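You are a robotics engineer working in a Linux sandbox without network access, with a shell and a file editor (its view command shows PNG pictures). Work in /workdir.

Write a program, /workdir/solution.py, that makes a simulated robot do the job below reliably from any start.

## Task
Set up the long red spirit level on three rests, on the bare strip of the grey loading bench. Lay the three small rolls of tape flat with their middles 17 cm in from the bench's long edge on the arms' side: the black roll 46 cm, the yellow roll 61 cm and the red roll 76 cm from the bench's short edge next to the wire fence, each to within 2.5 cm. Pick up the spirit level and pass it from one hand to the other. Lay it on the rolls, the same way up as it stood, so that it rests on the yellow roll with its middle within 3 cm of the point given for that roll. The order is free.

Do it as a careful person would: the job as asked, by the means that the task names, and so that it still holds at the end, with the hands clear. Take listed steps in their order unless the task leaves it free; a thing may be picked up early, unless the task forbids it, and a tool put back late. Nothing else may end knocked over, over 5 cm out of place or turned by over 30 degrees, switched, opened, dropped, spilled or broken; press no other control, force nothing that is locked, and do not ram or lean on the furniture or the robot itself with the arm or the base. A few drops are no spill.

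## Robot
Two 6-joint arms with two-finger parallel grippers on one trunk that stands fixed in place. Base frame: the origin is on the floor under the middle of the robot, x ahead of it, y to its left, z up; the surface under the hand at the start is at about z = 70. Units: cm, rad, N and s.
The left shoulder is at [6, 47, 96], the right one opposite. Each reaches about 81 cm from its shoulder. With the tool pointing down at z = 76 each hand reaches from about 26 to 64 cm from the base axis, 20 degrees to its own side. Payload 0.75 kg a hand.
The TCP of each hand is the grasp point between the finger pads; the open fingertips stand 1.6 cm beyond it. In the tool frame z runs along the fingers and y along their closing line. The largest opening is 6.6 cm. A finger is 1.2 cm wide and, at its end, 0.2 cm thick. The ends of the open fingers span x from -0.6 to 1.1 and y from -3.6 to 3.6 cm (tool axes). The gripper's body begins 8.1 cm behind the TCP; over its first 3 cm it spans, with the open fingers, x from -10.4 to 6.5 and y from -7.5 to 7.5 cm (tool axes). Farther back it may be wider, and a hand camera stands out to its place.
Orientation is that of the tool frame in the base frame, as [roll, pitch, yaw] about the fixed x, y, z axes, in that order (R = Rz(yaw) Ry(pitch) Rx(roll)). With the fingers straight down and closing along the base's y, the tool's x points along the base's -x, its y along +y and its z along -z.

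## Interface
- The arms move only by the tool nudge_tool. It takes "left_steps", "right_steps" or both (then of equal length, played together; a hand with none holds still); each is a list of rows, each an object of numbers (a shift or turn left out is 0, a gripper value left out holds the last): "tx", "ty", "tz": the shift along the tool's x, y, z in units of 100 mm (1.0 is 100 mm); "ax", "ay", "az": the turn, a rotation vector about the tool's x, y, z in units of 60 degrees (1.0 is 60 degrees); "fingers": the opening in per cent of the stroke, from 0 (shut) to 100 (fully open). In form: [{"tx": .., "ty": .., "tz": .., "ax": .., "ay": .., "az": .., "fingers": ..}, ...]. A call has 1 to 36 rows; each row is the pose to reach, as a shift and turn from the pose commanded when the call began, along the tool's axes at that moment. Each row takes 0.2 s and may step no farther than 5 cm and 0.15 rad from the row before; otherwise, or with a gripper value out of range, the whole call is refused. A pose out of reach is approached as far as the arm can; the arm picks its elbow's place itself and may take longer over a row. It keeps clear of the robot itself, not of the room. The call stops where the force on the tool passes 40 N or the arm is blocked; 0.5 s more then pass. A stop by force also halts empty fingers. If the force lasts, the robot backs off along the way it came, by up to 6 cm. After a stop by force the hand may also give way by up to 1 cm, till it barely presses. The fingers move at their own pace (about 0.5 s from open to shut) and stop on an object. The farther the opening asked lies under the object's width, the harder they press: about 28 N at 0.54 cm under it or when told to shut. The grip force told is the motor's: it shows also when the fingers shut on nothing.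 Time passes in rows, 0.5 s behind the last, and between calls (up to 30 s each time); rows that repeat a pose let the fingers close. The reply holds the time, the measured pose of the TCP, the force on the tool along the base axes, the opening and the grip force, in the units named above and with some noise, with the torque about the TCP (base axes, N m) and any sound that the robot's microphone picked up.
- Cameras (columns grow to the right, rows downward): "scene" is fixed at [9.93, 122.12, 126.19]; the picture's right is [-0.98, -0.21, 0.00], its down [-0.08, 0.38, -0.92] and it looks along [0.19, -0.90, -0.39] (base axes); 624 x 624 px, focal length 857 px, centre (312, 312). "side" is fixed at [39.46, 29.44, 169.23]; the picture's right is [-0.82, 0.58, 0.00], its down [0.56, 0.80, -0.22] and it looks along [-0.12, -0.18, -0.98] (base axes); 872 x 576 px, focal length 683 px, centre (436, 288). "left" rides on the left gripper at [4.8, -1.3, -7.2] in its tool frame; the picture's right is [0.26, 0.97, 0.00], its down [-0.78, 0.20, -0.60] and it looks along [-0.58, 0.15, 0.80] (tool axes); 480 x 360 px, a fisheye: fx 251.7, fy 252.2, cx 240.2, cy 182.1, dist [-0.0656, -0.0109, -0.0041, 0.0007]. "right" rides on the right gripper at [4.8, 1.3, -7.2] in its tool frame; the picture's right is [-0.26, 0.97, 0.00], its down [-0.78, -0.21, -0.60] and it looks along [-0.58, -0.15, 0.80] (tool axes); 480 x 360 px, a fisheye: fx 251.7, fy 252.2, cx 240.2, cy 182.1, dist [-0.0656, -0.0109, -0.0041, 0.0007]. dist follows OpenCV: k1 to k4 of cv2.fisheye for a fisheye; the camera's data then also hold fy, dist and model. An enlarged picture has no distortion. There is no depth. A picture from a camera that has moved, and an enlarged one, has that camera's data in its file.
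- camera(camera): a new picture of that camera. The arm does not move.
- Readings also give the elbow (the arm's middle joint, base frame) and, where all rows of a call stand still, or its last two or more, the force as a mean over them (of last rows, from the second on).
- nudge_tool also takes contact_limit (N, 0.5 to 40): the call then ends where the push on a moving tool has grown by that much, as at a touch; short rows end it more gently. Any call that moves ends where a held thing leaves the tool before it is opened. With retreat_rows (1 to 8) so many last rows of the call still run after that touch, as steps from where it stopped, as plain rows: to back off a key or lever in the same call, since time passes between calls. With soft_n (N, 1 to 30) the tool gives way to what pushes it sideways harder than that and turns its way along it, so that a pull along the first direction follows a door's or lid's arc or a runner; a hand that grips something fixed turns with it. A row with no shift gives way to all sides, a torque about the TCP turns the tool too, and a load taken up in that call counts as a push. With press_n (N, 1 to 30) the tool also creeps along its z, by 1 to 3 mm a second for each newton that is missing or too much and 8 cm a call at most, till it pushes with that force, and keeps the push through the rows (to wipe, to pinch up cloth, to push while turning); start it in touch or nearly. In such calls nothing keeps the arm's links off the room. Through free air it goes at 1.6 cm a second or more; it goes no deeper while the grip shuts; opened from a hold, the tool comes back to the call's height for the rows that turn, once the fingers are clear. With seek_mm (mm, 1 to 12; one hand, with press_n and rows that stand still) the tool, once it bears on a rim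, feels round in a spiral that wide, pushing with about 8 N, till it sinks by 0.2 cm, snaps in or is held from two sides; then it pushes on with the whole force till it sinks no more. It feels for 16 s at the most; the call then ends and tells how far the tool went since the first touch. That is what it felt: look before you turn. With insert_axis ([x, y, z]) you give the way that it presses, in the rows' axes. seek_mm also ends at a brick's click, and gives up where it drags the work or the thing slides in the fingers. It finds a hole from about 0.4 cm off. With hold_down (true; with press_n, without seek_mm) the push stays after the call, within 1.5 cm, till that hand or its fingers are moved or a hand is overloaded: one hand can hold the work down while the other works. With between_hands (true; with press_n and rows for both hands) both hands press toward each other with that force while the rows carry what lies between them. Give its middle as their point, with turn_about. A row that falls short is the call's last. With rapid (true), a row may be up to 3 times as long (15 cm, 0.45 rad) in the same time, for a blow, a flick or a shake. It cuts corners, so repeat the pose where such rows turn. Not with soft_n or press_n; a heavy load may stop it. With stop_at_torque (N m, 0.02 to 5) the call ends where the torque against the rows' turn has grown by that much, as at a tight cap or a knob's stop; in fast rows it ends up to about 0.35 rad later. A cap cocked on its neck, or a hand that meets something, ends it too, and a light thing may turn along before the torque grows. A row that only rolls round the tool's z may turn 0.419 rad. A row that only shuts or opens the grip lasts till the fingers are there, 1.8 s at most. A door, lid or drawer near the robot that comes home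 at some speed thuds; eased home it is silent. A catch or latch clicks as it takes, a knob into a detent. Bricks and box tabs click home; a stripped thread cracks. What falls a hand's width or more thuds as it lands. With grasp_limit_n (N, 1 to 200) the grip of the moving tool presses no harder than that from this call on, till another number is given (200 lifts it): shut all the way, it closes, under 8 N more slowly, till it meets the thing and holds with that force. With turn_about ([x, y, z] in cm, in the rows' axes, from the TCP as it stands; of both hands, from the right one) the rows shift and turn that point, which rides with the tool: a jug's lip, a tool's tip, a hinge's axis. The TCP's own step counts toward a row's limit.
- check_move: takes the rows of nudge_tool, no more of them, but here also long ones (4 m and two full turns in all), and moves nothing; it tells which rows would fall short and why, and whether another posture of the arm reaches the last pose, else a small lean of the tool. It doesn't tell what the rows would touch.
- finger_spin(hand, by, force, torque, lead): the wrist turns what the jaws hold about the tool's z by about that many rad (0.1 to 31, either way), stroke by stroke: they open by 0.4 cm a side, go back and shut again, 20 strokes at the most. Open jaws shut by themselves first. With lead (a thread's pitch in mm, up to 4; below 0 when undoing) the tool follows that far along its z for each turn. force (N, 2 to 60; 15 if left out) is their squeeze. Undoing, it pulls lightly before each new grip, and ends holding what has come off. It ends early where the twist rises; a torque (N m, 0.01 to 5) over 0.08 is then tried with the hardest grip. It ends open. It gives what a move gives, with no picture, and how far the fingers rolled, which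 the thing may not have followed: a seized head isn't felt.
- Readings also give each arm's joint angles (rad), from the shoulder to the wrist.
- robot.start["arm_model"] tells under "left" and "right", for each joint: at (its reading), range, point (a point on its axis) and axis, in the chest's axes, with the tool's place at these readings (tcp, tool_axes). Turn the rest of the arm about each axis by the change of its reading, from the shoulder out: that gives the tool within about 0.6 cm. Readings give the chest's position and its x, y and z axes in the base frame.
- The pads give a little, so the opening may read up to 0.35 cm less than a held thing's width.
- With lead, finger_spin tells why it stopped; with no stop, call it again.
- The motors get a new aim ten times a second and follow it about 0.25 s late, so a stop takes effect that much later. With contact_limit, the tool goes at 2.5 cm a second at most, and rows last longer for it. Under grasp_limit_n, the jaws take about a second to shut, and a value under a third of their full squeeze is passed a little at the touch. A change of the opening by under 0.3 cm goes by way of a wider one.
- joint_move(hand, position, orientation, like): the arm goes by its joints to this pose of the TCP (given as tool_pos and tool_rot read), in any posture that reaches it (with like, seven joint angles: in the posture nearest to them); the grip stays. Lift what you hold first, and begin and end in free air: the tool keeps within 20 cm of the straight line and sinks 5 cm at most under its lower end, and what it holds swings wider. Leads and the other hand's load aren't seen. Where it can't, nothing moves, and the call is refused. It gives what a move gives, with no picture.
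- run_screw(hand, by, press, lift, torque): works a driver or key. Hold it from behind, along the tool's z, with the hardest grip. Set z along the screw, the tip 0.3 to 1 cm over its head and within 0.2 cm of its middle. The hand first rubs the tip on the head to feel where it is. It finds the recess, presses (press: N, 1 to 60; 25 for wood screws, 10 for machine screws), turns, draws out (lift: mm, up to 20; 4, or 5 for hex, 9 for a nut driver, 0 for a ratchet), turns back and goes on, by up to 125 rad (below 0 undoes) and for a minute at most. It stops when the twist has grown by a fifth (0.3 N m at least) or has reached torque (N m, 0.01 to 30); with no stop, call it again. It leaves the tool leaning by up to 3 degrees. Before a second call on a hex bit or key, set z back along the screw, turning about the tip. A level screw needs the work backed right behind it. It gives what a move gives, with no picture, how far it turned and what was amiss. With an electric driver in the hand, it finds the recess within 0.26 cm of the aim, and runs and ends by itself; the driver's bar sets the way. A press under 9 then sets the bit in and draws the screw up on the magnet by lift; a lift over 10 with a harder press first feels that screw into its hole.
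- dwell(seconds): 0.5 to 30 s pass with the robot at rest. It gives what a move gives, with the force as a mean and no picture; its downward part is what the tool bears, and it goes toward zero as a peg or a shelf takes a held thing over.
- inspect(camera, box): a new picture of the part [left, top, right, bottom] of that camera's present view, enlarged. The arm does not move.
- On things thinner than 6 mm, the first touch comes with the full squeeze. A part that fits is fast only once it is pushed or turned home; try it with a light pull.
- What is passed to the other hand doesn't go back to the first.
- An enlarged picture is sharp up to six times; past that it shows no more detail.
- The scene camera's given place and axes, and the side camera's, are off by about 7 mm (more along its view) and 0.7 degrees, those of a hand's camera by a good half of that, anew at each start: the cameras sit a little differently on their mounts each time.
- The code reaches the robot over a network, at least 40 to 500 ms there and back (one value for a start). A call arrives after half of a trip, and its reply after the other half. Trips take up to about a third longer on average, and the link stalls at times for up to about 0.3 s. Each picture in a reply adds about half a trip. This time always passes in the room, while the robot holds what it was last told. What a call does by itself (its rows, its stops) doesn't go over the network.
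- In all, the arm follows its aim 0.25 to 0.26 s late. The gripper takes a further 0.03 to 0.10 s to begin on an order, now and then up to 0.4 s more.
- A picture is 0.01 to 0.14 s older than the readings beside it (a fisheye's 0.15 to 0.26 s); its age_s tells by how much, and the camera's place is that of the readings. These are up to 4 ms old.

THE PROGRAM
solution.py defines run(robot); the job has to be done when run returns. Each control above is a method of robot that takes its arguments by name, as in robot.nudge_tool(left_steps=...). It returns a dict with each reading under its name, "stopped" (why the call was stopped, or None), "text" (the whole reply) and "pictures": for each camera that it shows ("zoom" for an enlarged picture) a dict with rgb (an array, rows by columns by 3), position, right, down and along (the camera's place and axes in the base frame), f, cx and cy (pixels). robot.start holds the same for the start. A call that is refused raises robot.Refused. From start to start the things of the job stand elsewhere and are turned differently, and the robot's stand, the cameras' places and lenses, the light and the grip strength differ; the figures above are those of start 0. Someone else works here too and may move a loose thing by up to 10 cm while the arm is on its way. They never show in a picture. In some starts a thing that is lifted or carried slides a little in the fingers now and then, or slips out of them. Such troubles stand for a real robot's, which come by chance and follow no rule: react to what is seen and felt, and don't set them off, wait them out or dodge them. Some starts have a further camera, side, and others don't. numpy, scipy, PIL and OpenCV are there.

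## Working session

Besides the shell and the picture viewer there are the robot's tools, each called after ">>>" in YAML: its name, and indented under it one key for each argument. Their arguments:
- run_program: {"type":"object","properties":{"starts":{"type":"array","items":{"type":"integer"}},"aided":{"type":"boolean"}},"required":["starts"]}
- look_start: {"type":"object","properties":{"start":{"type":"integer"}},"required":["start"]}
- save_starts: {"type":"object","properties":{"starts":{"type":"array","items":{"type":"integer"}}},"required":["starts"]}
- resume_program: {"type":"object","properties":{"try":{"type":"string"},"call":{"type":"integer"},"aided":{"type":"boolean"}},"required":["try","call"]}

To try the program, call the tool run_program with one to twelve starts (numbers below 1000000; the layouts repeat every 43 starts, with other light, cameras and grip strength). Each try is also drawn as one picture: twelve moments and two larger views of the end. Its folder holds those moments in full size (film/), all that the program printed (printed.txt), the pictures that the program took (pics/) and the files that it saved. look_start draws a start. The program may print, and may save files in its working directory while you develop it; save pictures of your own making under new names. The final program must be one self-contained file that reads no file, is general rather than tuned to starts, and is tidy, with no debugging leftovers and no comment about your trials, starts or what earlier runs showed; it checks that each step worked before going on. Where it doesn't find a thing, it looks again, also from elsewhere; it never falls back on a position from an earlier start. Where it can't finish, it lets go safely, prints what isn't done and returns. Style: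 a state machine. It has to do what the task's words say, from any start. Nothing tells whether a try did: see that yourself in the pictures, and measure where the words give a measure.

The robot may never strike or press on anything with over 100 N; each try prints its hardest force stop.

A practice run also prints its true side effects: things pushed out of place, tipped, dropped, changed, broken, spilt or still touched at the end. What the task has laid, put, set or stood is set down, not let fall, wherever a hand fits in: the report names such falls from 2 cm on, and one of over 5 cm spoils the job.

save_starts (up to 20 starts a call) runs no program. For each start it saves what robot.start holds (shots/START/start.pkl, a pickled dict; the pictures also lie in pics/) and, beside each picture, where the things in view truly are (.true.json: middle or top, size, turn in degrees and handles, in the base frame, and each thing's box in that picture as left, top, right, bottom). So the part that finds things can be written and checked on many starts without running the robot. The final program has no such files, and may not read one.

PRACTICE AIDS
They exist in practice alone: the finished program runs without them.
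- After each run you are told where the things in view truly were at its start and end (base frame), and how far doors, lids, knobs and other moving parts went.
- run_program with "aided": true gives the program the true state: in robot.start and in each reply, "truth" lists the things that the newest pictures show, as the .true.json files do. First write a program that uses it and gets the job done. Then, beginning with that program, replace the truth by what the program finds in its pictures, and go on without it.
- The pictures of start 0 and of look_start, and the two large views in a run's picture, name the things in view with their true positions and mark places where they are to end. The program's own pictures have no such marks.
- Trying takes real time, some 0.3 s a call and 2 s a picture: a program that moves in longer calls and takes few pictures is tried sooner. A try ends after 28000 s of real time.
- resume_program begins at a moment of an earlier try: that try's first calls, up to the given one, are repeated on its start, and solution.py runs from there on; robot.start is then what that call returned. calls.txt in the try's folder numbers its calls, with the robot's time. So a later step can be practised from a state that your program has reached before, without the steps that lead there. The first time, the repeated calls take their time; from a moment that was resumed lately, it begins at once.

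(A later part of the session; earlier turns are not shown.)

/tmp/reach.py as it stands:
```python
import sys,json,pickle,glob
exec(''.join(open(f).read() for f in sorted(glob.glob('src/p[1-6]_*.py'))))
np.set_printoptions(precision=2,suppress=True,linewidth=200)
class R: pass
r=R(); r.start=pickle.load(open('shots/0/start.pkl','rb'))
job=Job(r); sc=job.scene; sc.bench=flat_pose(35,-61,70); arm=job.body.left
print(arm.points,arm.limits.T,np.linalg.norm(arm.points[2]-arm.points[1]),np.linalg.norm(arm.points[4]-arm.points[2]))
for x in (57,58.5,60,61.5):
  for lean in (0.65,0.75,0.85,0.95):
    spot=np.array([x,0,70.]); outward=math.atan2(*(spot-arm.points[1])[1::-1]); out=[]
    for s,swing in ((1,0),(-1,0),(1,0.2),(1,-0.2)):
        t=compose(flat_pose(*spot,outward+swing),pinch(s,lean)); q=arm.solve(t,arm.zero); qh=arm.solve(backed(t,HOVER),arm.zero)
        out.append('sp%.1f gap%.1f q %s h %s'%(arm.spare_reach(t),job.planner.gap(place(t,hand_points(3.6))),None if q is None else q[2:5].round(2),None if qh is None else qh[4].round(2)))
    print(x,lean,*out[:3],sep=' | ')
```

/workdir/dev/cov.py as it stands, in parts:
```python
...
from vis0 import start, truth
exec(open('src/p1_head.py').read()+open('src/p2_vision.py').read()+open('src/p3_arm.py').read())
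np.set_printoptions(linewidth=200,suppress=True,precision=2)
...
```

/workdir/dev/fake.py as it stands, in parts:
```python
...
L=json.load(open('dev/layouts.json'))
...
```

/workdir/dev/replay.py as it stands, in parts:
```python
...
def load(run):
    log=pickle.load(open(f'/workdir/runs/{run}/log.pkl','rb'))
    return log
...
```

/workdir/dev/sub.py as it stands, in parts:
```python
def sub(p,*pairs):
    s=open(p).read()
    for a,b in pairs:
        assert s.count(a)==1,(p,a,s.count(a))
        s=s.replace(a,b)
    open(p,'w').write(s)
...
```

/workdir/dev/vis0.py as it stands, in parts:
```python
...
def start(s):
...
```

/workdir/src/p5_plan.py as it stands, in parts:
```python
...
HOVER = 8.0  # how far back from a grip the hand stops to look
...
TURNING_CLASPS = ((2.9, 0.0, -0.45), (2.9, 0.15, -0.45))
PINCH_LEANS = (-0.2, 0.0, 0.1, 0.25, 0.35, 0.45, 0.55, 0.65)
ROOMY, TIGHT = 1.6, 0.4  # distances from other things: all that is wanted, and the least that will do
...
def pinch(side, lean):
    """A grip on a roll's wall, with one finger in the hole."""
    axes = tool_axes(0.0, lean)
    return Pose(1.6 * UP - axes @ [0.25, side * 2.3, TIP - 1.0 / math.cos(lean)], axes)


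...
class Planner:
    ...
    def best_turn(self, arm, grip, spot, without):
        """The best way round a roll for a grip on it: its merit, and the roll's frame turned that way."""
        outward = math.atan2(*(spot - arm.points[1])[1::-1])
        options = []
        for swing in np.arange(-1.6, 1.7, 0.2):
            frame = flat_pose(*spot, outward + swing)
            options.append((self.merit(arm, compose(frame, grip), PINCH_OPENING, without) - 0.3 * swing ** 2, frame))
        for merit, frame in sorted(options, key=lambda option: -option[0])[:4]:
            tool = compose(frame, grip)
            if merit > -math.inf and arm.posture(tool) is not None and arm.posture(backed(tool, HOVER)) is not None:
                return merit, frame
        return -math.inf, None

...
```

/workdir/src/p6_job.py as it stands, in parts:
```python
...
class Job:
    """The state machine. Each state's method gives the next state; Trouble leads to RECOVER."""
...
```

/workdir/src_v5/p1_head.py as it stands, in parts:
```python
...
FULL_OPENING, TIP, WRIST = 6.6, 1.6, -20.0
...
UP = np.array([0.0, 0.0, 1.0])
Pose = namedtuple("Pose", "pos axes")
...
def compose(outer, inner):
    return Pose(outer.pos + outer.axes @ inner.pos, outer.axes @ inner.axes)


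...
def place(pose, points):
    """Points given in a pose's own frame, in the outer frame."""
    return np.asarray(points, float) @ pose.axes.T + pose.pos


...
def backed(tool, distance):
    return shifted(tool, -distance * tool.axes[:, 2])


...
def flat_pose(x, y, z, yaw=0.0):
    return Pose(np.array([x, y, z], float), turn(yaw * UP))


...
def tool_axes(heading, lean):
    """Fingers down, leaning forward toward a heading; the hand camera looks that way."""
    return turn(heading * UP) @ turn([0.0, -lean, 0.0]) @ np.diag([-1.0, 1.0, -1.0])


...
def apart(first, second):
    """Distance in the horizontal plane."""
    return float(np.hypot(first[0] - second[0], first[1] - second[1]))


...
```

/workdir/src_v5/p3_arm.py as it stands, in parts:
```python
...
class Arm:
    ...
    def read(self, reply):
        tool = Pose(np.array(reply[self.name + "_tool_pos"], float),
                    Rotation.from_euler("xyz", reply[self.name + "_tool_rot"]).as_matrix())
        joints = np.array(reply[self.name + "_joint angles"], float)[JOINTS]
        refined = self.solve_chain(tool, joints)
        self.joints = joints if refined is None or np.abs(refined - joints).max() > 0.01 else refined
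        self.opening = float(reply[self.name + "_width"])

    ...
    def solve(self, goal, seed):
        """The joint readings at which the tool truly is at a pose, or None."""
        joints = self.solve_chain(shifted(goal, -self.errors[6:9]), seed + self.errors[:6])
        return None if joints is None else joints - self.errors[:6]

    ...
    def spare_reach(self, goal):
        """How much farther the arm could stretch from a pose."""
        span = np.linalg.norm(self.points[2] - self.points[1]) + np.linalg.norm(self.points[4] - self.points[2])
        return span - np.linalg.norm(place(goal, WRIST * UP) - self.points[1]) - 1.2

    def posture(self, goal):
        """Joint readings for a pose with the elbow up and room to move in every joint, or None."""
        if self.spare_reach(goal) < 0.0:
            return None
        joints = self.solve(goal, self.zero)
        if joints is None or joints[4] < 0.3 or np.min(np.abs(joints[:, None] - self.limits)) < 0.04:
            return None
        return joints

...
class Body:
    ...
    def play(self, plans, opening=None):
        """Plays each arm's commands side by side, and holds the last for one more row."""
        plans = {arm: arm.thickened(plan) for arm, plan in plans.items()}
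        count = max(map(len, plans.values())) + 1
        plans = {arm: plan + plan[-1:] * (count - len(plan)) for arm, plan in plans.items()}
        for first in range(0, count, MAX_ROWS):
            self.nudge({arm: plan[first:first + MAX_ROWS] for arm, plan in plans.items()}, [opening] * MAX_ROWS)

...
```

```bash
cd /workdir && cat src/p4_scene.py
```

```text
# ---------------------------------------------------------------- what the pictures show

ERROR_SPREAD = np.array([0.03, 0.02, 0.02, 0.07, 0.05, 0.07, 0.4, 0.4, 0.5, 0.007, 0.007, 0.007])
LEVEL_CORNERS = box_points(-LEVEL_HALF, LEVEL_HALF, 100.0)
ROLL_POINTS = roll_outline(np.zeros(3))[0, ::3] * [1.0, 1.0, 0.0]
CLOTH_GRID = flat_grid(np.arange(20.0, 70.0, 0.7), np.arange(-70.0, 70.0, 0.7), BENCH_TOP + ROLL_HEIGHT).reshape(-1, 3)
# The bench's long edge, its end at the fence and its other end, seen from its corner at the fence, with their lengths.
EDGES = ((flat_pose(0.0, BENCH_LENGTH, 0.0, -math.pi / 2), BENCH_LENGTH), (flat_pose(0.0, 0.0, 0.0), STRIP_DEPTH),
         (flat_pose(STRIP_DEPTH, BENCH_LENGTH, 0.0, math.pi), STRIP_DEPTH))


class Shot:
    """A picture from a hand camera, and what was measured in it."""

    def __init__(self, arm, view):
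        self.arm, self.view, self.joints = arm, view, arm.joints
        self.mount = compose(inverse(arm.chain(arm.joints)[0]), view.read)
        self.unhidden = view.free
        self.marks = {}  # number of a roll's resting place: the vector from the camera to it
        self.edges = {}  # number of one of the bench's edges: rays along it
        self.level = None

    def camera(self):
        return self.arm.camera(self.joints, self.mount)

    def on_bench(self, local):
        """Where a line of sight meets the bench."""
        camera = self.camera()[0]
        sight = camera.axes @ local
        return (camera.pos + sight * (BENCH_TOP - camera.pos[2]) / sight[2])[:2]


class Scene:
    """The bench and the things on it. Each new picture also refines the errors of the arms' readings."""

    def __init__(self, body):
        self.body = body
        self.bench = flat_pose(30.0, -BENCH_LENGTH / 2, BENCH_TOP)  # its corner at the fence; a first guess
        self.slack = 15.0  # how far from that its edges are looked for
        self.shots = []
        self.marks = []  # places where a roll has been seen at rest
        self.mark_of = {}
        self.level = None
        self.level_rests = [(BENCH_TOP, False)]  # the ways it may rest: (height of its underside, on a side)
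        self.last_known = {}  # thing: its pose when track of it was lost
        self.cloth = np.zeros(len(CLOTH_GRID), bool)

    def pose(self, thing):
        """Where a thing is, or None."""
        if thing == LEVEL:
            return self.level
        return flat_pose(*self.marks[self.mark_of[thing]], BENCH_TOP) if thing in self.mark_of else None

    def pose_in(self, shot, thing):
        """Where one picture alone puts a thing, or None."""
        if thing == LEVEL:
            return shot.level
        local = shot.marks.get(self.mark_of.get(thing))
        return None if local is None else flat_pose(*shot.on_bench(local), BENCH_TOP)

    def goal(self, thing):
        if thing == LEVEL:
            return compose(self.goal("yellow"), flat_pose(0.0, 0.0, ROLL_HEIGHT + LEVEL_HALF[2], math.pi / 2))
        return compose(self.bench, flat_pose(GOAL_INSET, GOAL_ALONG[thing], 0.0))

    def forget(self, thing, near):
        """A thing has to be seen anew; it is expected near a pose."""
        self.last_known[thing] = near
        self.mark_of.pop(thing, None)
        if thing == LEVEL:
            self.level = None

    def rolls_under(self, level, aside=ROLL_RADIUS - 0.6):
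        """The rolls whose middles lie no farther than some distance to the side of the level."""
        poses = {colour: self.pose(colour) or self.last_known.get(colour) for colour in ROLLS}
        return [colour for colour, pose in poses.items() if pose is not None
                and np.all(np.abs(within(tipped(level, -tip_of(level)), pose.pos)[:2]) < [LEVEL_HALF[0], aside])]

    def off_the_edge(self, pose):
        """A pose, drawn in a little if it is close to the bench's long edge."""
        return shifted(pose, np.clip(3.0 - within(self.bench, pose.pos)[0], 0.0, 1.3) * self.bench.axes[:, 0])

    def area(self):
        corners = place(self.bench, [[x, y, 0] for x in (0, STRIP_DEPTH) for y in (0, BENCH_LENGTH)])
        low, high = corners.min(axis=0) - self.slack, corners.max(axis=0) + self.slack
        return low[0], high[0], low[1], high[1]

    def shoot(self, arm):
        """Takes a picture with a hand's camera, and leaves the fingers of both hands out of it."""
        view = self.body.picture(arm.name)
        shot = Shot(arm, view)
        shift = find_fingers(view, arm.chain(arm.joints)[0], arm.opening) if arm.opening > FULL_OPENING - 0.3 else None
        if shift is not None:
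            arm.finger_shifts.append(shift)
        view.pose = shot.camera()[0]
        for hand, side in itertools.product(self.body.arms, (-1, 1)):
            corners = place(hand.tool, finger_points(FINGER_HULL, hand.opening, side))
            if hand is arm or within(view.pose, corners)[:, 2].min() > 3.0:
                view.hide(corners, 4 if arm.finger_shifts else 14)
        return shot

    def measure(self, shot):
        """Finds the level, the bench's edges, the rolls and the cloth in a picture."""
        view = shot.view
        view.pose, view.free = shot.camera()[0], shot.unhidden.copy()
        shot.marks, shot.edges = {}, {}
        self.measure_level(shot)
        if self.level is not None:
            view.hide(place(self.level, LEVEL_CORNERS), 2)
        for index, (edge, length) in enumerate(EDGES if self.slack < 5.0 else EDGES[:1]):
            pixels = find_bench_edge(view, compose(self.bench, edge), length, min(self.slack, 2.0) if index else self.slack)
            if pixels is not None:
                shot.edges[index] = view.rays(pixels)
        for colour in ROLLS:
            self.measure_roll(shot, colour)
        seen = view.sees(CLOTH_GRID) & (np.linalg.norm(CLOTH_GRID - view.pose.pos, axis=1) < 35.0)
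        self.cloth[seen] = sample(view.yellowness, view.project(CLOTH_GRID))[seen] > 0.4
        if self.pose("yellow"):
            self.cloth[np.linalg.norm(CLOTH_GRID - self.pose("yellow").pos, axis=1) < 2 * ROLL_RADIUS] = False
        if shot not in self.shots:
            self.shots.append(shot)

    def measure_level(self, shot):
        """Tries each way in which the level may rest. From the side they look alike, so the last known one counts more."""
        known = self.level or self.last_known.get(LEVEL) or self.goal(LEVEL)
        options = []
        for base, lying in self.level_rests:
            fit = find_level(shot.view, self.area(), known.pos, base, lying)
            if fit:
                as_before = abs(fit.pose.pos[2] - known.pos[2]) < 0.7 and tip_of(fit.pose) == tip_of(known)
                if len(self.level_rests) == 1 or (self.can_rest(fit.pose, base) and (as_before or fit.count >= 35)):
                    options.append((fit.support + 0.15 * as_before, fit))
        fit = max(options, key=lambda option: option[0])[1] if options else None
        shot.level = fit.pose if fit else None
        if fit and (self.level is None or fit.count >= 40 or (fit.support > 0.8 and effort(fit.pose, known) > 2.5)):
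            self.level = fit.pose

    def can_rest(self, level, base):
        """Whether the level has a roll under it if it is raised, and none in its way if it is on the bench."""
        if base > BENCH_TOP:
            return bool(self.rolls_under(level))
        return not self.rolls_under(level, ROLL_RADIUS + LEVEL_HALF[2 if tip_of(level) else 1] - 1.2)

    def measure_roll(self, shot, colour):
        view, known = shot.view, self.pose(colour)
        fit = find_roll(view, colour, self.area())
        if fit is None:
            if known and np.linalg.norm(known.pos - view.pose.pos) < 30.0 and view.sees(place(known, ROLL_POINTS)).all():
                self.forget(colour, known)
            return
        local = within(view.pose, fit.pose.pos)
        distance, spot = np.linalg.norm(local), shot.on_bench(local)
        if distance < 50.0:
            if known is None or apart(known.pos, spot) > 0.015 * distance + 0.35 * self.slack:
                self.mark_of[colour] = len(self.marks)
                self.marks.append(spot)
            shot.marks[self.mark_of[colour]] = local

    def equations(self, shot, size):
        """How far a picture's measurements miss, and how that changes with each unknown, both in spreads."""
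        camera, shifts, turns = shot.camera()
        first = 12 * self.body.arms.index(shot.arm)

        def block(weights, sights, targets):
            slopes = np.zeros((len(weights), size))
            slopes[:, first:first + 12] = weights @ shifts.T + np.cross(sights, weights) @ turns.T
            return np.sum(weights * (camera.pos + sights - targets), axis=1), slopes

        for mark, local in shot.marks.items():
            sight = camera.axes @ local
            distance, aside = np.linalg.norm(sight), unit(np.cross(sight, [0.0, 1.0, 0.0]))
            spreads = [0.06 + 0.003 * distance] * 2 + [0.1 + 0.0007 * distance ** 2]
            weights = np.array([aside, np.cross(unit(sight), aside), unit(sight)]) / np.array(spreads)[:, None]
            misses, slopes = block(weights, sight, np.r_[self.marks[mark], BENCH_TOP])
            slopes[:, 27 + 2 * mark:29 + 2 * mark] = -weights[:, :2]
            yield misses, slopes
        for index, local in shot.edges.items():
            edge, rays = compose(self.bench, EDGES[index][0]), local @ camera.axes.T
            sights = rays * ((BENCH_TOP - camera.pos[2]) / rays[:, 2])[:, None]
            weights = edge.axes[:, 1] - np.outer(rays @ edge.axes[:, 1] / rays[:, 2], UP)
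            spreads = (0.06 + 0.003 * np.linalg.norm(sights, axis=1)) * math.sqrt(len(rays) / 4)
            weights /= (np.linalg.norm(weights, axis=1) * spreads)[:, None]
            misses, slopes = block(weights, sights, edge.pos)
            slopes[:, 24:26] = -weights[:, :2]
            slopes[:, 26] = -np.cross(camera.pos + sights - self.bench.pos, weights)[:, 2]
            yield misses, slopes

    def adjust(self, tolerances=(4.0, 2.0, 2.0)):
        """Fits the arms' errors, the bench and the rolls' places to all pictures, with little weight on outliers."""
        size = 27 + 2 * len(self.marks)
        spread = np.r_[ERROR_SPREAD, ERROR_SPREAD, 20.0, 20.0, 0.1, np.full(size - 27, 20.0)]
        for tolerance in tolerances:
            normal = np.diag(1 / spread ** 2)
            pull = np.r_[self.body.left.errors, self.body.right.errors, np.zeros(size - 24)] / spread ** 2
            for shot in self.shots:
                for misses, slopes in self.equations(shot, size):
                    weight = 1 / (1 + np.sum(misses ** 2) / tolerance ** 2)
                    normal += weight * slopes.T @ slopes
                    pull += weight * slopes.T @ misses
            step = -np.linalg.solve(normal, pull)
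            for index, arm in enumerate(self.body.arms):
                arm.errors = arm.errors + step[12 * index:12 * index + 12]
            self.bench = flat_pose(*(self.bench.pos[:2] + step[24:26]), BENCH_TOP, yaw_of(self.bench) + step[26])
            self.marks = [mark + change for mark, change in zip(self.marks, step[27:].reshape(-1, 2))]

    def find_ends(self):
        """Slides the bench lengthwise to where all pictures together show its two ends.

        A line on the floor or the fence may pass for an end from one place, but not from all.
        """
        shifts = np.arange(-15.0, 15.1, 0.25)
        votes = np.zeros(len(shifts))
        for shot, (index, sign) in itertools.product(self.shots, ((1, 1.0), (2, -1.0))):
            shot.view.pose = shot.camera()[0]
            rise = bench_begins(shot.view, compose(self.bench, EDGES[index][0]), np.arange(1.0, STRIP_DEPTH - 1.0), sign * shifts)
            votes += np.convolve(np.minimum(rise.sum(axis=0), 10.0), np.bartlett(11), "same")
        self.bench = compose(self.bench, flat_pose(0.0, shifts[votes.argmax()], 0.0))

    def calibrate(self, shots):
        """Works out a set of first pictures: roughly, and then again with the errors known."""
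        for self.slack, tolerances in ((15.0, (200.0, 60.0, 20.0, 8.0, 4.0, 2.0)), (4.0, (8.0, 4.0, 2.0)), (1.5, (4.0, 2.0))):
            self.marks, self.mark_of = [], {}
            for shot in shots:
                self.measure(shot)
            self.adjust(tolerances)
            if self.slack > 5.0:
                self.find_ends()

    def look(self, arm):
        shot = self.shoot(arm)
        self.measure(shot)
        self.adjust()
        return shot

    def follow_level(self, arm, guess):
        """Where a hand's camera shows the level that the other one holds; None if not near the guess."""
        fit = fit_level(self.shoot(arm).view, guess, [0.5, 0.5, 0.3, 0.03, 0.03, 0.03])
        return fit.pose if fit and np.linalg.norm(fit.pose.pos - guess.pos) < 3.0 else None
```

```bash
cd /workdir && python3 /tmp/reach.py; cat runs/024_start12109/calls.txt | tail -60 | cut -c1-160; ls runs/024_start12109 runs/024_start12109/pics | head -60
```

```text
[[  6.01  47.    91.21]
 [  6.01  47.    96.01]
 [ 17.55  40.9  123.67]
 [ 34.15  32.13 116.77]
 [ 42.45  27.75 113.32]
 [ 42.36  27.81 102.84]] [[-3.05 -1.82  0.03 -3.05 -1.83 -3.05]
 [ 3.05  1.22  3.11  3.05  2.2   3.05]] 30.585244808567413 30.000916652662458
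57 | 0.65 | sp1.5 gap6.3 q [ 0.8  -0.05  0.48] h 0.36 | sp1.5 gap3.2 q [0.8  0.05 0.48] h 0.36 | sp0.7 gap7.1 q None h 0.46
57 | 0.75 | sp2.8 gap6.9 q [ 0.93 -0.1   0.29] h 0.16 | sp2.8 gap3.8 q [0.93 0.1  0.29] h 0.16 | sp1.9 gap7.0 q None h 0.31
57 | 0.85 | sp3.8 gap7.0 q [ 1.01 -0.28  0.11] h -0.05 | sp3.8 gap3.9 q [1.01 0.28 0.11] h -0.05 | sp2.9 gap6.8 q [ 0.93 -0.91  0.28] h 0.25
57 | 0.95 | sp4.5 gap6.9 q [ 1.07  0.58 -0.06] h -0.23 | sp4.5 gap3.8 q [ 1.07 -0.58 -0.06] h -0.23 | sp3.6 gap6.6 q [ 0.99 -1.52  0.24] h 0.31
58.5 | 0.65 | sp0.4 gap4.9 q None h 0.4 | sp0.4 gap1.9 q None h 0.4 | sp-0.4 gap5.6 q None h 0.49
58.5 | 0.75 | sp1.7 gap5.5 q None h 0.2 | sp1.7 gap2.4 q None h 0.2 | sp0.8 gap5.5 q None h 0.33
58.5 | 0.85 | sp2.7 gap5.5 q [ 0.92 -0.19  0.17] h 0.03 | sp2.7 gap2.4 q [0.92 0.19 0.17] h -0.03 | sp1.8 gap5.3 q None h 0.25
58.5 | 0.95 | sp3.5 gap5.4 q [ 0.98 -1.67  0.03] h -0.19 | sp3.5 gap2.3 q [ 0.98 -1.45 -0.03] h -0.19 | sp2.5 gap5.1 q None h 0.3
60 | 0.65 | sp-0.7 gap3.5 q None h 0.44 | sp-0.7 gap0.6 q None h 0.44 | sp-1.5 gap4.1 q None h 0.53
60 | 0.75 | sp0.6 gap4.1 q None h 0.23 | sp0.6 gap1.1 q None h 0.23 | sp-0.3 gap3.9 q None h 0.36
60 | 0.85 | sp1.6 gap4.0 q None h 0.05 | sp1.6 gap1.0 q None h 0.05 | sp0.7 gap3.8 q None h 0.26
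60 | 0.95 | sp2.4 gap3.8 q None h -0.16 | sp2.4 gap0.8 q None h -0.16 | sp1.4 gap3.6 q None h 0.28
61.5 | 0.65 | sp-1.8 gap2.1 q None h 0.49 | sp-1.8 gap-0.5 q None h 0.49 | sp-2.6 gap2.5 q None h 0.58
61.5 | 0.75 | sp-0.5 gap2.6 q None h 0.28 | sp-0.5 gap-0.4 q None h 0.28 | sp-1.4 gap2.4 q None h 0.4
61.5 | 0.85 | sp0.5 gap2.5 q None h 0.08 | sp0.5 gap-0.5 q None h 0.08 | sp-0.4 gap2.3 q None h 0.28
61.5 | 0.95 | sp1.3 gap2.3 q None h -0.12 | sp1.3 gap-0.7 q None h -0.12 | sp0.3 gap2.1 q None h 0.27
23 27.6 s camera
24 29.0 s dwell
25 29.2 s camera
26 32.7 s nudge_tool
27 33.9 s dwell
28 34.1 s camera
29 35.5 s dwell
30 35.6 s camera
31 55.7 s nudge_tool
32 56.9 s dwell
33 57.1 s camera
34 59.7 s nudge_tool
35 61.6 s nudge_tool
36 63.1 s nudge_tool
37 65.1 s nudge_tool
38 67.6 s nudge_tool
39 69.4 s nudge_tool
40 71.3 s nudge_tool
41 72.4 s nudge_tool
42 74.1 s nudge_tool
43 76.6 s nudge_tool
44 78.0 s nudge_tool
45 79.2 s dwell
46 79.4 s camera
47 84.3 s nudge_tool
48 87.9 s nudge_tool
49 89.1 s dwell
50 89.3 s camera
51 92.2 s nudge_tool
52 93.9 s nudge_tool
53 95.7 s nudge_tool
54 97.6 s nudge_tool
55 100.2 s nudge_tool
56 101.9 s nudge_tool
57 103.8 s nudge_tool
58 105.0 s nudge_tool
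59 106.7 s nudge_tool
60 109.2 s nudge_tool
61 110.5 s nudge_tool
62 111.7 s dwell
63 112.0 s camera
64 115.3 s nudge_tool
65 116.5 s dwell
66 116.8 s camera
67 119.6 s nudge_tool
68 121.3 s nudge_tool
69 123.0 s nudge_tool
70 124.2 s nudge_tool
71 125.7 s nudge_tool
72 128.2 s nudge_tool
73 129.6 s nudge_tool
74 130.8 s dwell
75 131.0 s camera
76 137.1 s nudge_tool
77 138.3 s dwell
78 138.5 s camera
79 142.2 s nudge_tool
80 143.4 s dwell
81 143.6 s camera
82 151.1 s nudge_tool
runs/024_start12109:
calls.txt
film
film.png
pics
printed.txt
solution.py

runs/024_start12109/pics:
000_left.json
000_left.png
000_right.json
000_right.png
000_scene.json
000_scene.png
000_side.json
000_side.png
003_left.json
003_left.png
005_right.json
005_right.png
009_left.json
009_left.png
011_right.json
011_right.png
015_left.json
015_left.png
017_right.json
017_right.png
021_left.json
021_left.png
023_right.json
023_right.png
027_left.json
027_left.png
029_right.json
029_right.png
033_left.json
033_left.png
035_right.json
035_right.png
039_left.json
039_left.png
056_left.json
056_left.png
061_right.json
061_right.png
078_right.json
078_right.png
082_right.json
082_right.png
093_right.json
093_right.png
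097_right.json
097_right.png
100_right.json
100_right.png
```

```bash
cd /workdir && python3 -c "
import json
d=json.load(open('dev/layouts.json'))
print(type(d),len(d))
k=list(d)[0] if isinstance(d,dict) else 0
print(json.dumps(d[k])[:1500])
"; cat dev/moved.py; cat dev/fuzz2.py; cat dev/e8.py
```

```text
<class 'list'> 60
{"s": 0, "xc": 44.5, "yc": 5.0, "rolls": [[49.1, -17.2], [48.7, 3.3], [35.0, 41.7]], "level": [39.6, -2.3, 72.6], "yaw": 90.0, "cloth": [44.8, 51.8, 70.4]}
# when a thing that no hand held moved by more than 1.5 cm
import sys,pickle,glob,numpy as np
for d in sorted(sum((glob.glob(f'/workdir/runs/{p}_start*') for p in sys.argv[1:]),[])):
    log=pickle.load(open(d+'/log.pkl','rb')); last=None; hands=None
    for i,(n,k,r) in enumerate(log):
        prev=hands
        if 'left_tool_pos' in r: hands=[(np.array(r[a+'_tool_pos']),r[a+'_width']) for a in('left','right')]
        T=[t for t in r.get('truth') or [] if t['name'] in('insulating tape','spirit level')]
        if len(T)!=4: continue
        P=np.array([t['centre'] for t in T])
        if last is not None:
            for j in range(4):
                held=any(w<3.3 and np.linalg.norm(p-P[j])<8 for p,w in hands) or any(w<3.3 and w>0.5 and np.linalg.norm(p-last[j])<8 for p,w in prev)
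                if np.linalg.norm(P[j]-last[j])>1.5 and not held: print(d.split('/')[-1],i,n,'t',r.get('t'),('red','black','yellow','level')[j],last[j],'->',P[j],'hands',[(p.round().tolist(),w) for p,w in prev],'->',[(p.round().tolist(),w) for p,w in hands])
        last=P
# the level after a slip: lying or standing, near or on the rolls
import sys,copy
src=open('dev/fake.py').read().split("if __name__")[0]; exec(src)
seed=int(sys.argv[1]); rng=np.random.default_rng(seed)
for k in range(int(sys.argv[2])):
    l=copy.deepcopy(L[rng.integers(43)]); edge=l['xc']-14.5; yc=l['yc']
    l['rolls']=[[edge+17,yc+d] for d in(-15,0,15)]
    l['giver']=str(rng.choice(['left','right'])); side=1 if l['giver']=='left' else -1
    l['tip']=float(rng.choice([0,1,1,-1]))*math.pi/2; l['passed']=bool(l['tip']==0 and rng.random()<0.5)
    on=rng.random()<0.3 or (l['passed'] and rng.random()<0.7)
    inset=rng.uniform(15,19) if on else rng.uniform(3 if rng.random()<0.5 else 10.3,11.3 if l['tip'] else 12.6); y=rng.uniform(-3,3)+yc*rng.random() if on or l['passed'] else side*rng.uniform(-5,12)
    l['level']=[edge+inset,y,72.6+1.9*on]; l['yaw']=90+rng.uniform(-2,2)
    sys.stdout.write(f"edge{edge:.0f} yc{yc:.0f} {l['giver'][0]}{'P' if l['passed'] else ''} tip{l['tip']:.1f} in{inset:.1f} y{y:.1f} :: "); play(l)


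# ---- experiment: the level is pushed over just before its first grip
_shut0=Job.shut; _st={}
def _shut(job,arm,grip):
    if job.move.thing==LEVEL and _st.get('job') is not job:
        _st['job']=job; inset=within(job.scene.bench,job.move.start.pos)[0]
        sign=1.0 if inset<6.5 else -1.0; print('pushed over',sign,'at %.1f'%inset); note('DROP push',sign)
        up=shifted(arm.tool,(LEVEL_HALF[2]-0.7-place(grip,[0.3,0,TIP])[2])*UP); job.body.move(arm,[up],5.0,FULL_OPENING)
        job.body.move(arm,[shifted(up,[sign*5.2,0,0])],12.0)
        job.giver=arm; job.scene.level_rests=list(itertools.product((BENCH_TOP,BENCH_TOP+ROLL_HEIGHT),(False,True)))
        raise Trouble('pushed over')
    _shut0(job,arm,grip)
Job.shut=_shut
```

```bash
cd /workdir && cat dev/fake.py; cat dev/rec.py dev/trace.py
```

```text
# kinematic stand-in: the planner and the state machine on the saved layouts, with perfect sight
import sys,json,time,pickle; sys.path.insert(0,'dev')
exec(''.join(open(f).read() for f in sorted(__import__('glob').glob('src/p[1-6]_*.py'))))
np.set_printoptions(linewidth=200,suppress=True,precision=1)
L=json.load(open('dev/layouts.json'))
class Fake:
    class Refused(Exception): pass
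    def __init__(s,l):
        s.start=pickle.load(open(f"shots/{l['s']}/start.pkl",'rb')); s.arms={n:Arm(s.start,n) for n in('left','right')}
        s.cmd={n:a.chain(a.command)[0] for n,a in s.arms.items()}; s.w={n:6.6 for n in s.arms}; s.t=0; s.calls=0; s.pics=0
        s.th={c:flat_pose(*r,70) for c,r in zip(ROLLS,l['rolls'])}; s.th[LEVEL]=flat_pose(*l['level'],math.radians(l['yaw'])) if not l.get('tip') else tipped(flat_pose(*l['level'][:2],l['level'][2]-1.5,math.radians(l['yaw'])),l['tip']); s.held={}; s.min5=9; s.maxq=0; s.short=0
    def reply(s):
        r={'stopped':None}
        for n,a in s.arms.items():
            t=a.tool; r[n+'_tool_pos']=t.pos; r[n+'_tool_rot']=Rotation.from_matrix(t.axes).as_euler('xyz'); r[n+'_joint angles']=np.insert(a.joints,2,0); r[n+'_width']=s.w[n]
        return r
    def nudge_tool(s,**k):
        s.calls+=1
        for key,rows in k.items():
            n=key[:-6]; a=s.arms[n]; o=s.cmd[n]; last=o; assert len(rows)<=36
            for r in rows:
                p=compose(o,Pose(10*np.array([r['tx'],r['ty'],r['tz']]),turn(np.radians(60)*np.array([r['ax'],r['ay'],r['az']]))))
                assert np.linalg.norm(p.pos-last.pos)<5 and np.linalg.norm(turn_of(p.axes@last.axes.T))<0.15
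                last=p; q=a.solve_chain(p,a.joints)
                if q is None: s.short+=1; continue
                s.maxq=max(s.maxq,np.abs(q-a.joints).max()); a.joints=q-np.clip(q-a.joints,*a.leads(a.joints,n in s.held and s.held[n][0]==LEVEL and s.th[LEVEL].pos[2]>72.7)); s.min5=min(s.min5,q[4])
                if n in s.held:
                    th=s.held[n][0]; o2=compose(a.tool,s.held[n][1]); floor=70 if th!=LEVEL else (71.1 if tip_of(o2) else 72.6)+1.9*any(abs(within(o2,s.th[c].pos)[1])<2.5 and abs(within(o2,s.th[c].pos)[0])<22 for c in ROLLS)*(s.th[th].pos[2]>73.5)
                    if o2.pos[2]<floor-0.02:
                        q2=a.solve_chain(shifted(a.tool,(floor-o2.pos[2])*UP),a.joints); a.joints=a.joints if q2 is None else q2
                    s.th[th]=compose(a.tool,s.held[n][1])
                if 'fingers' in r:
                    w=r['fingers']*0.066
                    if w==0 and n not in s.held:
                        th=min(s.th,key=lambda t:np.linalg.norm(np.maximum(np.abs(within(s.th[t],a.tool.pos))-(LEVEL_HALF if t==LEVEL else 2),0))); s.held[n]=(th,compose(inverse(a.tool),s.th[th]))
                        s.w[n]=1.5 if th!=LEVEL else 2*LEVEL_HALF[np.abs(s.held[n][1].axes[1]).argmax()]
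                    elif w>0: s.held.pop(n,None); s.w[n]=w
            s.cmd[n]=last
        s.t+=0.2*len(rows)+0.8
        return s.reply()
def play(l,verbose=False):
    f=Fake(l); job=Job(f); sc=job.scene; out=[]
    if l.get('giver'): job.giver=getattr(job.body,l['giver']); job.passed=l.get('passed',False)
    def see(arm=None):
        f.pics+=1; f.t+=1.5
        sc.bench=flat_pose(l['xc']-14.5,l['yc']-61,70); sc.slack=1.5; sc.marks=[f.th[c].pos[:2] for c in ROLLS]; sc.mark_of={c:i for i,c in enumerate(ROLLS)}
        p=f.th[LEVEL]; sc.level=tipped(flat_pose(*p.pos,yaw_of(p)),tip_of(p))
        if l['cloth']: sc.cloth=np.all(np.abs(CLOTH_GRID[:,:2]-l['cloth'][:2])<9.3,axis=1)
    job.body.picture=lambda c:None; globals()['level_likeness']=lambda a,b,l:1.0; sc.shoot=lambda a:(see(),namedtuple('S','view')(None))[1]; sc.look=see; sc.calibrate=lambda s:None; sc.pose_in=lambda s,t:sc.pose(t); sc.follow_level=lambda a,g:f.th[LEVEL]; job.bench_known=lambda:True
    pick=job.pick
    def p2():
        m=job.move; t=compose(m.start,m.grip); g=compose(m.goal,m.grip); H=lambda p:round(math.degrees(math.atan2(-p.axes[0,1],p.axes[1,1])))
        out.append(f"{m.thing[0]}{m.arm.name[0].upper()} l{math.acos(-t.axes[2,2]):.2f} {H(t)}>{H(g)} m{job.planner.pick_merit(m):.1f}"+('' if apart(m.goal.pos,sc.goal(m.thing).pos)<0.1 else f' to{within(sc.bench,m.goal.pos)}')+(f' off{m.grip.pos[0]:.1f} roll{math.degrees(math.atan2(m.goal.axes[2,1],m.goal.axes[2,2])):.0f}' if m.thing==LEVEL else '')+f' sp{m.arm.spare_reach(t):.0f}/{m.arm.spare_reach(g):.0f}')
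        return pick()
    job.pick=p2
    lay=job.lay
    def l2():
        m=job.move
        if m.thing==LEVEL: t=compose(m.goal,m.grip); out.append(f"lay l{math.acos(-t.axes[2,2]):.2f} off{m.grip.pos[0]:.1f} shift{within(sc.goal(LEVEL),m.goal.pos)[0]:.1f} sp{m.arm.spare_reach(compose(m.start,m.grip)):.1f}/{m.arm.spare_reach(t):.1f}")
        return lay()
    job.lay=l2
    route=job.planner.route
    def r2(arm,goal,points,lifts,without=()):
        w=route(arm,goal,points,lifts,without)
        if without and w[len(w)//2].pos[2]>lifts[0]+1: out.append('lift%.1f'%(w[0].pos[2]-arm.tool.pos[2]))
        return w
    job.planner.route=r2
    t0=time.process_time(); globals()['print']=lambda *a:out.append(' '.join(map(str,a)).replace('Done: the level rests on the three rolls.','OK')); job.run(); del globals()['print']
    print(l['s'],' | '.join(out),f't{f.t:.0f} c{f.calls} p{f.pics} cpu{time.process_time()-t0:.1f} q5 {f.min5:.2f} dq {f.maxq:.2f} short {f.short}',flush=True)
if __name__=='__main__':
    for s in (map(int,sys.argv[1:]) if sys.argv[1:] else range(43)): play(L[s])


# ---- development wrapper: records every call
import pickle as _pickle, traceback as _tb, time as _time
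class _Rec:
    def __init__(s, robot):
        s._r=robot; s.start=robot.start; s.Refused=robot.Refused; s.log=[('start',None,robot.start)]; s.last=robot.start; s.time=0
    def __getattr__(s,name):
        f=getattr(s._r,name)
        def call(**k):
            r=f(**k); s.log.append((name,k,r)); s.last=r; s.time=r.get('t',s.time)
            if r.get('stopped'): note('STOPPED',r['stopped'])
            for l in r['text'].split('\n'):
                if 'sound' in l or 'short' in l: note('TEXT',l)
            return r
        return call
_notes=[]; _rec=[None]
def note(*a):
    _notes.append('[%d] '%(len(_rec[0].log)-1)+' '.join(np.array2string(x,precision=2,suppress_small=True) if isinstance(x,np.ndarray) else '%.2f'%x if isinstance(x,float) else str(x) for x in a))
def true(name):
    return [t for t in _rec[0].last.get('truth',[]) if t['name']==name]
_run=run
def run(robot):
    r=_rec[0]=_Rec(robot); del _notes[:]
    try: _run(r)
    except Exception: note(_tb.format_exc()); print(_tb.format_exc()[-600:])
    finally:
        open('notes.txt','w').write('\n'.join(_notes)+'\n')
        _pickle.dump([(n,k,{a:b for a,b in x.items() if a!='pictures'}|{'pictures':{c:{**p,'rgb':cv2.imencode('.png',p['rgb'])[1]} for c,p in x['pictures'].items() if n!='start' }}) for n,k,x in r.log],open('log.pkl','wb'))


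# ---- development: notes on each state, set against the truth where there is one
def _truth_text(job):
    t=_rec[0].last.get('truth') or []
    out=[]
    for x in t:
        if x['name']=='insulating tape': out.append('T%s%s'%(x['centre'],' tilt%s'%x['tilt'] if x.get('tilt') else ''))
        if x['name']=='spirit level': out.append('L%s y%s t%s'%(x['centre'],x['yaw'],x['tilt']))
    return ' '.join(out).replace(', ',',')
def _wrap(cls,name,after):
    f=getattr(cls,name)
    def g(self,*a,**k):
        try: r=f(self,*a,**k)
        except Trouble as t:
            note(name,'TROUBLE',t); raise
        after(self,r,*a); return r
    setattr(cls,name,g)
def _H(p): return round(math.degrees(math.atan2(-p.axes[0,1],p.axes[1,1])))
def _state(name):
    def after(job,r):
        m=job.move; extra=''
        if name=='choose' and m:
            t=compose(m.start,m.grip); extra='%s %s lean%.2f h%d>%d from%s to%s merit%.1f'%(m.thing,m.arm.name,math.acos(-t.axes[2,2]),_H(t),_H(compose(m.goal,m.grip)),m.start.pos.round(1),m.goal.pos.round(1),job.planner.pick_merit(m))
        if name in('survey','finish'):
            b=job.scene.bench; extra='bench%s %.2f edges%s '%(b.pos.round(2),math.degrees(yaw_of(b)),[sum(i in s.edges for s in job.scene.shots) for i in(0,1)])+' '.join('%s%s'%(t[0],job.scene.pose(t).pos.round(1) if job.scene.pose(t) else None) for t in ROLLS+(LEVEL,))
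            extra+=' '+' '.join('%s%s'%(a.name,np.degrees(a.errors[:6]).round(1)) for a in job.body.arms)
        if name in('pick','carry','hand_over') and m: extra='w%.2f F%s held%s'%(m.arm.opening,_rec[0].last.get(m.arm.name+'_gripper_force'),job.held_pose().pos.round(1))
        note('t%.0f'%_rec[0].time,name.upper(),'->',r.name,extra,_truth_text(job) if name!='choose' else '')
    _wrap(Job,name,after)
for _n in('survey','choose','find','pick','carry','hand_over','lay','check','recover','finish'): _state(_n)
_wrap(Scene,'look',lambda s,r,arm:note('   look',arm.name,' '.join('%s%s'%(t[0],s.pose_in(r,t).pos.round(1)) for t in ROLLS+(LEVEL,) if s.pose_in(r,t)),'yaw%.1f tip%.1f'%(math.degrees(yaw_of(r.level)),tip_of(r.level)) if r.level else '',list(r.edges),'|',_truth_text(None)))
_wrap(Scene,'follow_level',lambda s,r,arm,g:note('   follow',arm.name,'FAILED') if r is None else note('   follow',arm.name,r.pos,'shift',within(g,r.pos),'turn',np.degrees(turn_of(g.axes.T@r.axes)),'|',_truth_text(None)))
_wrap(Body,'settle',lambda s,r,arm,g,tol:note('   settle',arm.tool.pos-g.pos,'lead',arm.chain(arm.command)[0].pos-arm.chain(arm.joints)[0].pos,'F',_rec[0].last[arm.name+'_wrist_force'],'spare%.1f'%arm.spare_reach(g)))
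```

```bash
cd /workdir && python3 dev/moved.py 0* 2>/dev/null | cut -c1-200 | head -40; python3 dev/moved.py 00? 01? 02? | cut -c1-190 | grep yellow | head -40; python3 -c "
import json,numpy as np
d=json.load(open('dev/layouts.json'))[:43]
rng=np.random.default_rng(0); tot=[]
for l in d:
    e=l['xc']-14.5; y=np.array(l['rolls'][1]); a=rng.uniform(0,6.283,20000); r=rng.uniform(6,10,20000)
    p=y+np.c_[r*np.cos(a),r*np.sin(a)]; ok=(p[:,0]>e+3.1)&(p[:,0]<e+26.9)
    R=np.hypot(p[ok,0]-6,47-abs(p[ok,1])); tot.append([(R>t).mean() for t in(68.6,69.7,70.8,72)])
    if tot[-1][0]>0: print(l['s'],e,y,np.round(tot[-1],2))
print(np.mean(tot,axis=0))
"
```

```text
0 30.0 [48.7  3.3] [0. 0. 0. 0.]
2 35.0 [48.2 -2.7] [0.02 0.   0.   0.  ]
6 35.0 [51.6  8. ] [0.04 0.   0.   0.  ]
11 30.0 [48.7  3.8] [0. 0. 0. 0.]
13 30.0 [50.4 -2.1] [0.01 0.   0.   0.  ]
25 35.0 [54.  -5.6] [0.16 0.1  0.04 0.01]
26 35.0 [53.7 -6. ] [0.16 0.09 0.03 0.01]
42 30.0 [49.7 -5.8] [0. 0. 0. 0.]
[0.00908496 0.0043681  0.00173397 0.000337  ]Traceback (most recent call last):
  File "/workdir/dev/moved.py", line 5, in <module>
    for i,(n,k,r) in enumerate(log):
          ^^^^^^^
ValueError: too many values to unpack (expected 3)
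```

```bash
cd /workdir && cat > /tmp/reach2.py <<'EOF'
import sys,json,pickle,glob
exec(''.join(open(f).read() for f in sorted(glob.glob('src/p[1-6]_*.py'))))
np.set_printoptions(precision=2,suppress=True,linewidth=200)
class R: pass
r=R(); r.start=pickle.load(open('shots/0/start.pkl','rb'))
job=Job(r); sc=job.scene; sc.bench=flat_pose(35,-61,70); arm=job.body.left
def pinch2(side,lean,depth):
    axes = tool_axes(0.0, lean)
    return Pose(1.6 * UP - axes @ [0.25, side * 2.3, TIP - depth / math.cos(lean)], axes)
def foot(lean,depth):
    g=pinch2(1,lean,depth); pts=[]
    poly=[(-1.04,-0.9),(-0.17,TIP),(0.8,TIP),(1.31,-0.9)]
    for a,b in zip(poly,poly[1:]):
        for t in np.linspace(0,1,200): pts.append(place(g,[a[0]+t*(b[0]-a[0]),0,a[1]+t*(b[1]-a[1])]))
    pts=np.array(pts); ins=pts[pts[:,2]<1.9]
    return ins[:,0].min().round(2),ins[:,0].max().round(2),ins[:,2].min().round(2)
for lean in (0.0,0.25,0.45,0.55,0.65,0.75,0.85):
  for depth in (1.0,0.7,0.5,0.3):
    best=None
    for x in np.arange(50,63,0.1):
        spot=np.array([x,0,70.]); outward=math.atan2(*(spot-arm.points[1])[1::-1])
        t=compose(flat_pose(*spot,outward),pinch2(1,lean,depth)); q=arm.solve(t,arm.zero); qh=arm.solve(backed(t,HOVER),arm.zero)
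        if q is not None and qh is not None and q[1]<1.18 and arm.spare_reach(t)>0: best=(round(x,1),round(apart(spot,arm.points[1]),1),q[1:5],qh[4].round(2),round(arm.spare_reach(t),1))
    print(lean,depth,best,[float(v) for v in foot(lean,depth)])
EOF
python3 /tmp/reach2.py
```

```text
0.0 1.0 None [-0.81, 0.87, 0.6]
0.0 0.7 None [-0.75, 0.77, 0.9]
0.0 0.5 None [-0.71, 0.7, 1.1]
0.0 0.3 None [-0.67, 0.63, 1.3]
0.25 1.0 None [-0.97, 0.76, 0.46]
0.25 0.7 None [-0.9, 0.66, 0.76]
0.25 0.5 None [-0.86, 0.59, 0.96]
0.25 0.3 None [-0.81, 0.53, 1.16]
0.45 1.0 (np.float64(52.6), 66.2, array([ 1.18,  0.8 , -0.03,  0.72]), np.float64(0.67), np.float64(1.6)) [-1.18, 0.86, 0.36]
0.45 0.7 (np.float64(53.0), 66.5, array([ 1.18,  0.79, -0.03,  0.73]), np.float64(0.69), np.float64(1.4)) [-1.1, 0.72, 0.66]
0.45 0.5 (np.float64(53.2), 66.6, array([ 1.18,  0.78, -0.03,  0.73]), np.float64(0.69), np.float64(1.4)) [-1.04, 0.62, 0.86]
0.45 0.3 (np.float64(53.5), 66.8, array([ 1.18,  0.77, -0.03,  0.74]), np.float64(0.7), np.float64(1.3)) [-0.99, 0.52, 1.06]
0.55 1.0 (np.float64(54.5), 67.5, array([ 1.18,  0.83, -0.04,  0.58]), np.float64(0.51), np.float64(1.9)) [-1.33, 0.97, 0.31]
0.55 0.7 (np.float64(54.9), 67.8, array([ 1.18,  0.82, -0.04,  0.59]), np.float64(0.52), np.float64(1.8)) [-1.24, 0.79, 0.61]
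0.55 0.5 (np.float64(55.2), 68.0, array([ 1.18,  0.82, -0.04,  0.6 ]), np.float64(0.52), np.float64(1.7)) [-1.18, 0.66, 0.81]
0.55 0.3 (np.float64(55.5), 68.3, array([ 1.18,  0.81, -0.04,  0.61]), np.float64(0.53), np.float64(1.7)) [-1.11, 0.54, 1.01]
0.65 1.0 (np.float64(55.9), 68.5, array([ 1.18,  0.88, -0.06,  0.43]), np.float64(0.34), np.float64(2.3)) [-1.54, 1.09, 0.27]
0.65 0.7 (np.float64(56.4), 68.9, array([ 1.18,  0.87, -0.06,  0.45]), np.float64(0.35), np.float64(2.2)) [-1.42, 0.87, 0.57]
0.65 0.5 (np.float64(56.8), 69.2, array([ 1.18,  0.86, -0.06,  0.45]), np.float64(0.35), np.float64(2.1)) [-1.35, 0.71, 0.77]
0.65 0.3 (np.float64(57.1), 69.4, array([ 1.18,  0.86, -0.06,  0.46]), np.float64(0.36), np.float64(2.1)) [-1.27, 0.56, 0.97]
0.75 1.0 (np.float64(56.9), 69.3, array([ 1.18,  0.93, -0.1 ,  0.28]), np.float64(0.16), np.float64(2.9)) [-1.55, 1.24, 0.23]
0.75 0.7 (np.float64(57.5), 69.7, array([ 1.18,  0.92, -0.1 ,  0.29]), np.float64(0.17), np.float64(2.8)) [-1.67, 0.96, 0.53]
0.75 0.5 (np.float64(57.9), 70.0, array([ 1.18,  0.91, -0.09,  0.3 ]), np.float64(0.18), np.float64(2.7)) [-1.58, 0.77, 0.73]
0.75 0.3 (np.float64(58.3), 70.3, array([ 1.18,  0.91, -0.09,  0.31]), np.float64(0.18), np.float64(2.6)) [-1.48, 0.59, 0.93]
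0.85 1.0 (np.float64(57.4), 69.6, array([ 1.18,  0.99, -0.25,  0.13]), np.float64(-0.04), np.float64(3.5)) [-1.44, 1.42, 0.19]
0.85 0.7 (np.float64(58.1), 70.2, array([ 1.18,  0.98, -0.23,  0.14]), np.float64(-0.04), np.float64(3.4)) [-1.78, 1.07, 0.49]
0.85 0.5 (np.float64(58.4), 70.4, array([ 1.17,  0.98, -0.23,  0.14]), np.float64(-0.04), np.float64(3.5)) [-1.91, 0.85, 0.69]
0.85 0.3 (np.float64(59.0), 70.8, array([ 1.18,  0.97, -0.21,  0.15]), np.float64(0.04), np.float64(3.3)) [-1.79, 0.62, 0.89]
```

```bash
cd /workdir && rm -rf src_v6 && cp -r src src_v6 && cp solution.py dev/sol_024.py && python3 - <<'EOF'
exec(open('dev/sub.py').read())
sub('src/p3_arm.py',('''    def posture(self, goal):
        """Joint readings for a pose with the elbow up and room to move in every joint, or None."""''','''    def posture(self, goal, bend=0.3):
        """Joint readings for a pose with the elbow up, some bend in the wrist and room to move in every joint, or None."""'''),
('joints[4] < 0.3 or','joints[4] < bend or'))
sub('src/p5_plan.py',('PINCH_LEANS = (-0.2, 0.0, 0.1, 0.25, 0.35, 0.45, 0.55, 0.65)','PINCH_LEANS = (-0.2, 0.0, 0.1, 0.25, 0.35, 0.45, 0.55, 0.65, 0.75)'),
('''    """A grip on a roll's wall, with one finger in the hole."""
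    axes = tool_axes(0.0, lean)
    return Pose(1.6 * UP - axes @ [0.25, side * 2.3, TIP - 1.0 / math.cos(lean)], axes)''',
'''    """A grip on a roll's wall, with one finger in the hole. At the greatest lean it goes in less deep, and reaches farther."""
    axes, depth = tool_axes(0.0, lean), 1.0 if lean < max(PINCH_LEANS) else 0.4
    return Pose(1.6 * UP - axes @ [0.25, side * 2.3, TIP - depth / math.cos(lean)], axes)'''),
('''            if merit > -math.inf and arm.posture(tool) is not None and arm.posture(backed(tool, HOVER)) is not None:
                return merit, frame''','''            if merit > -math.inf and all(arm.posture(backed(tool, distance), 0.12) is not None for distance in (0.0, HOVER)):
                return merit, frame'''))
EOF
cat > /tmp/far.py <<'EOF'
import sys,copy
src=open('dev/fake.py').read().split("if __name__")[0]; exec(src)
for p in ((59.4,-2.3),(57,0),(58,0),(58.5,0.5),(60,3),(61,4),(61,-4.5),(59,-1)):
    l=copy.deepcopy(L[26]); l['rolls'][1]=list(p); sys.stdout.write(str(p)+' '); play(l)
EOF
python3 /tmp/far.py
```

```text
(59.4, -2.3) 26 bR l0.10 29>46 m6.0 sp11/5 | rL l0.10 -40>-23 m6.0 sp8/5 | yR l0.75 28>57 m5.5 sp3/6 | lL l0.48 90>90 m6.0 off3.7 roll0 sp15/2 | lay l0.57 off-4.5 shift0.0 sp3.5/3.5 | OK t204 c71 p23 cpu9.3 q5 0.22 dq 0.32 short 0
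(57, 0) 26 bR l0.10 29>46 m6.0 sp11/5 | rL l0.10 -40>-23 m6.0 sp8/5 | yL l0.75 -31>-57 m5.6 sp4/6 | lL l0.48 90>90 m6.0 off3.7 roll0 sp15/2 | lay l0.57 off-4.5 shift0.0 sp3.5/3.5 | OK t195 c69 p23 cpu9.0 q5 0.20 dq 0.52 short 0
(58, 0) 26 bR l0.10 29>46 m6.0 sp11/5 | rL l0.10 -40>-23 m6.0 sp8/5 | yL l0.75 -31>-57 m5.5 sp3/6 | lL l0.48 90>90 m6.0 off3.7 roll0 sp15/2 | lay l0.57 off-4.5 shift0.0 sp3.5/3.5 | OK t195 c69 p23 cpu7.4 q5 0.20 dq 0.52 short 0
(58.5, 0.5) 26 bR l0.10 29>46 m6.0 sp11/5 | rL l0.10 -40>-23 m6.0 sp8/5 | yL l0.75 -30>-57 m5.5 sp3/6 | lL l0.48 90>90 m6.0 off3.7 roll0 sp15/2 | lay l0.57 off-4.5 shift0.0 sp3.5/3.5 | OK t196 c69 p23 cpu7.5 q5 0.20 dq 0.52 short 0
(60, 3) 26 bR l0.10 29>46 m6.0 sp11/5 | rL l0.10 -40>-23 m6.0 sp8/5 | yL l0.75 -28>-57 m5.5 sp3/6 | lL l0.48 90>90 m6.0 off3.7 roll0 sp15/2 | lay l0.57 off-4.5 shift0.0 sp3.5/3.5 | OK t196 c69 p23 cpu8.1 q5 0.20 dq 0.52 short 0
(61, 4) 26 bR l0.10 29>46 m6.0 sp11/5 | rL l0.10 -40>-23 m6.0 sp8/5 | yL l0.75 -15>-57 m5.4 sp3/6 | lL l0.48 90>90 m6.0 off3.7 roll0 sp15/2 | lay l0.57 off-4.5 shift0.0 sp3.5/3.5 | OK t196 c69 p23 cpu8.8 q5 0.20 dq 0.52 short 0
(61, -4.5) 26 bR l0.10 29>46 m6.0 sp11/5 | rL l0.10 -40>-23 m6.0 sp8/5 | yR l0.75 38>91 m5.6 sp3/4 | lL l0.48 90>90 m6.0 off3.7 roll0 sp15/2 | lay l0.57 off-4.5 shift0.0 sp3.5/3.5 | OK t206 c71 p23 cpu8.6 q5 0.16 dq 0.21 short 0
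(59, -1) 26 bR l0.10 29>46 m6.0 sp11/5 | rL l0.10 -40>-23 m6.0 sp8/5 | yR l0.75 30>57 m5.4 sp3/6 | lL l0.48 90>90 m6.0 off3.7 roll0 sp15/2 | lay l0.57 off-4.5 shift0.0 sp3.5/3.5 | OK t204 c71 p23 cpu8.6 q5 0.22 dq 0.32 short 0
```

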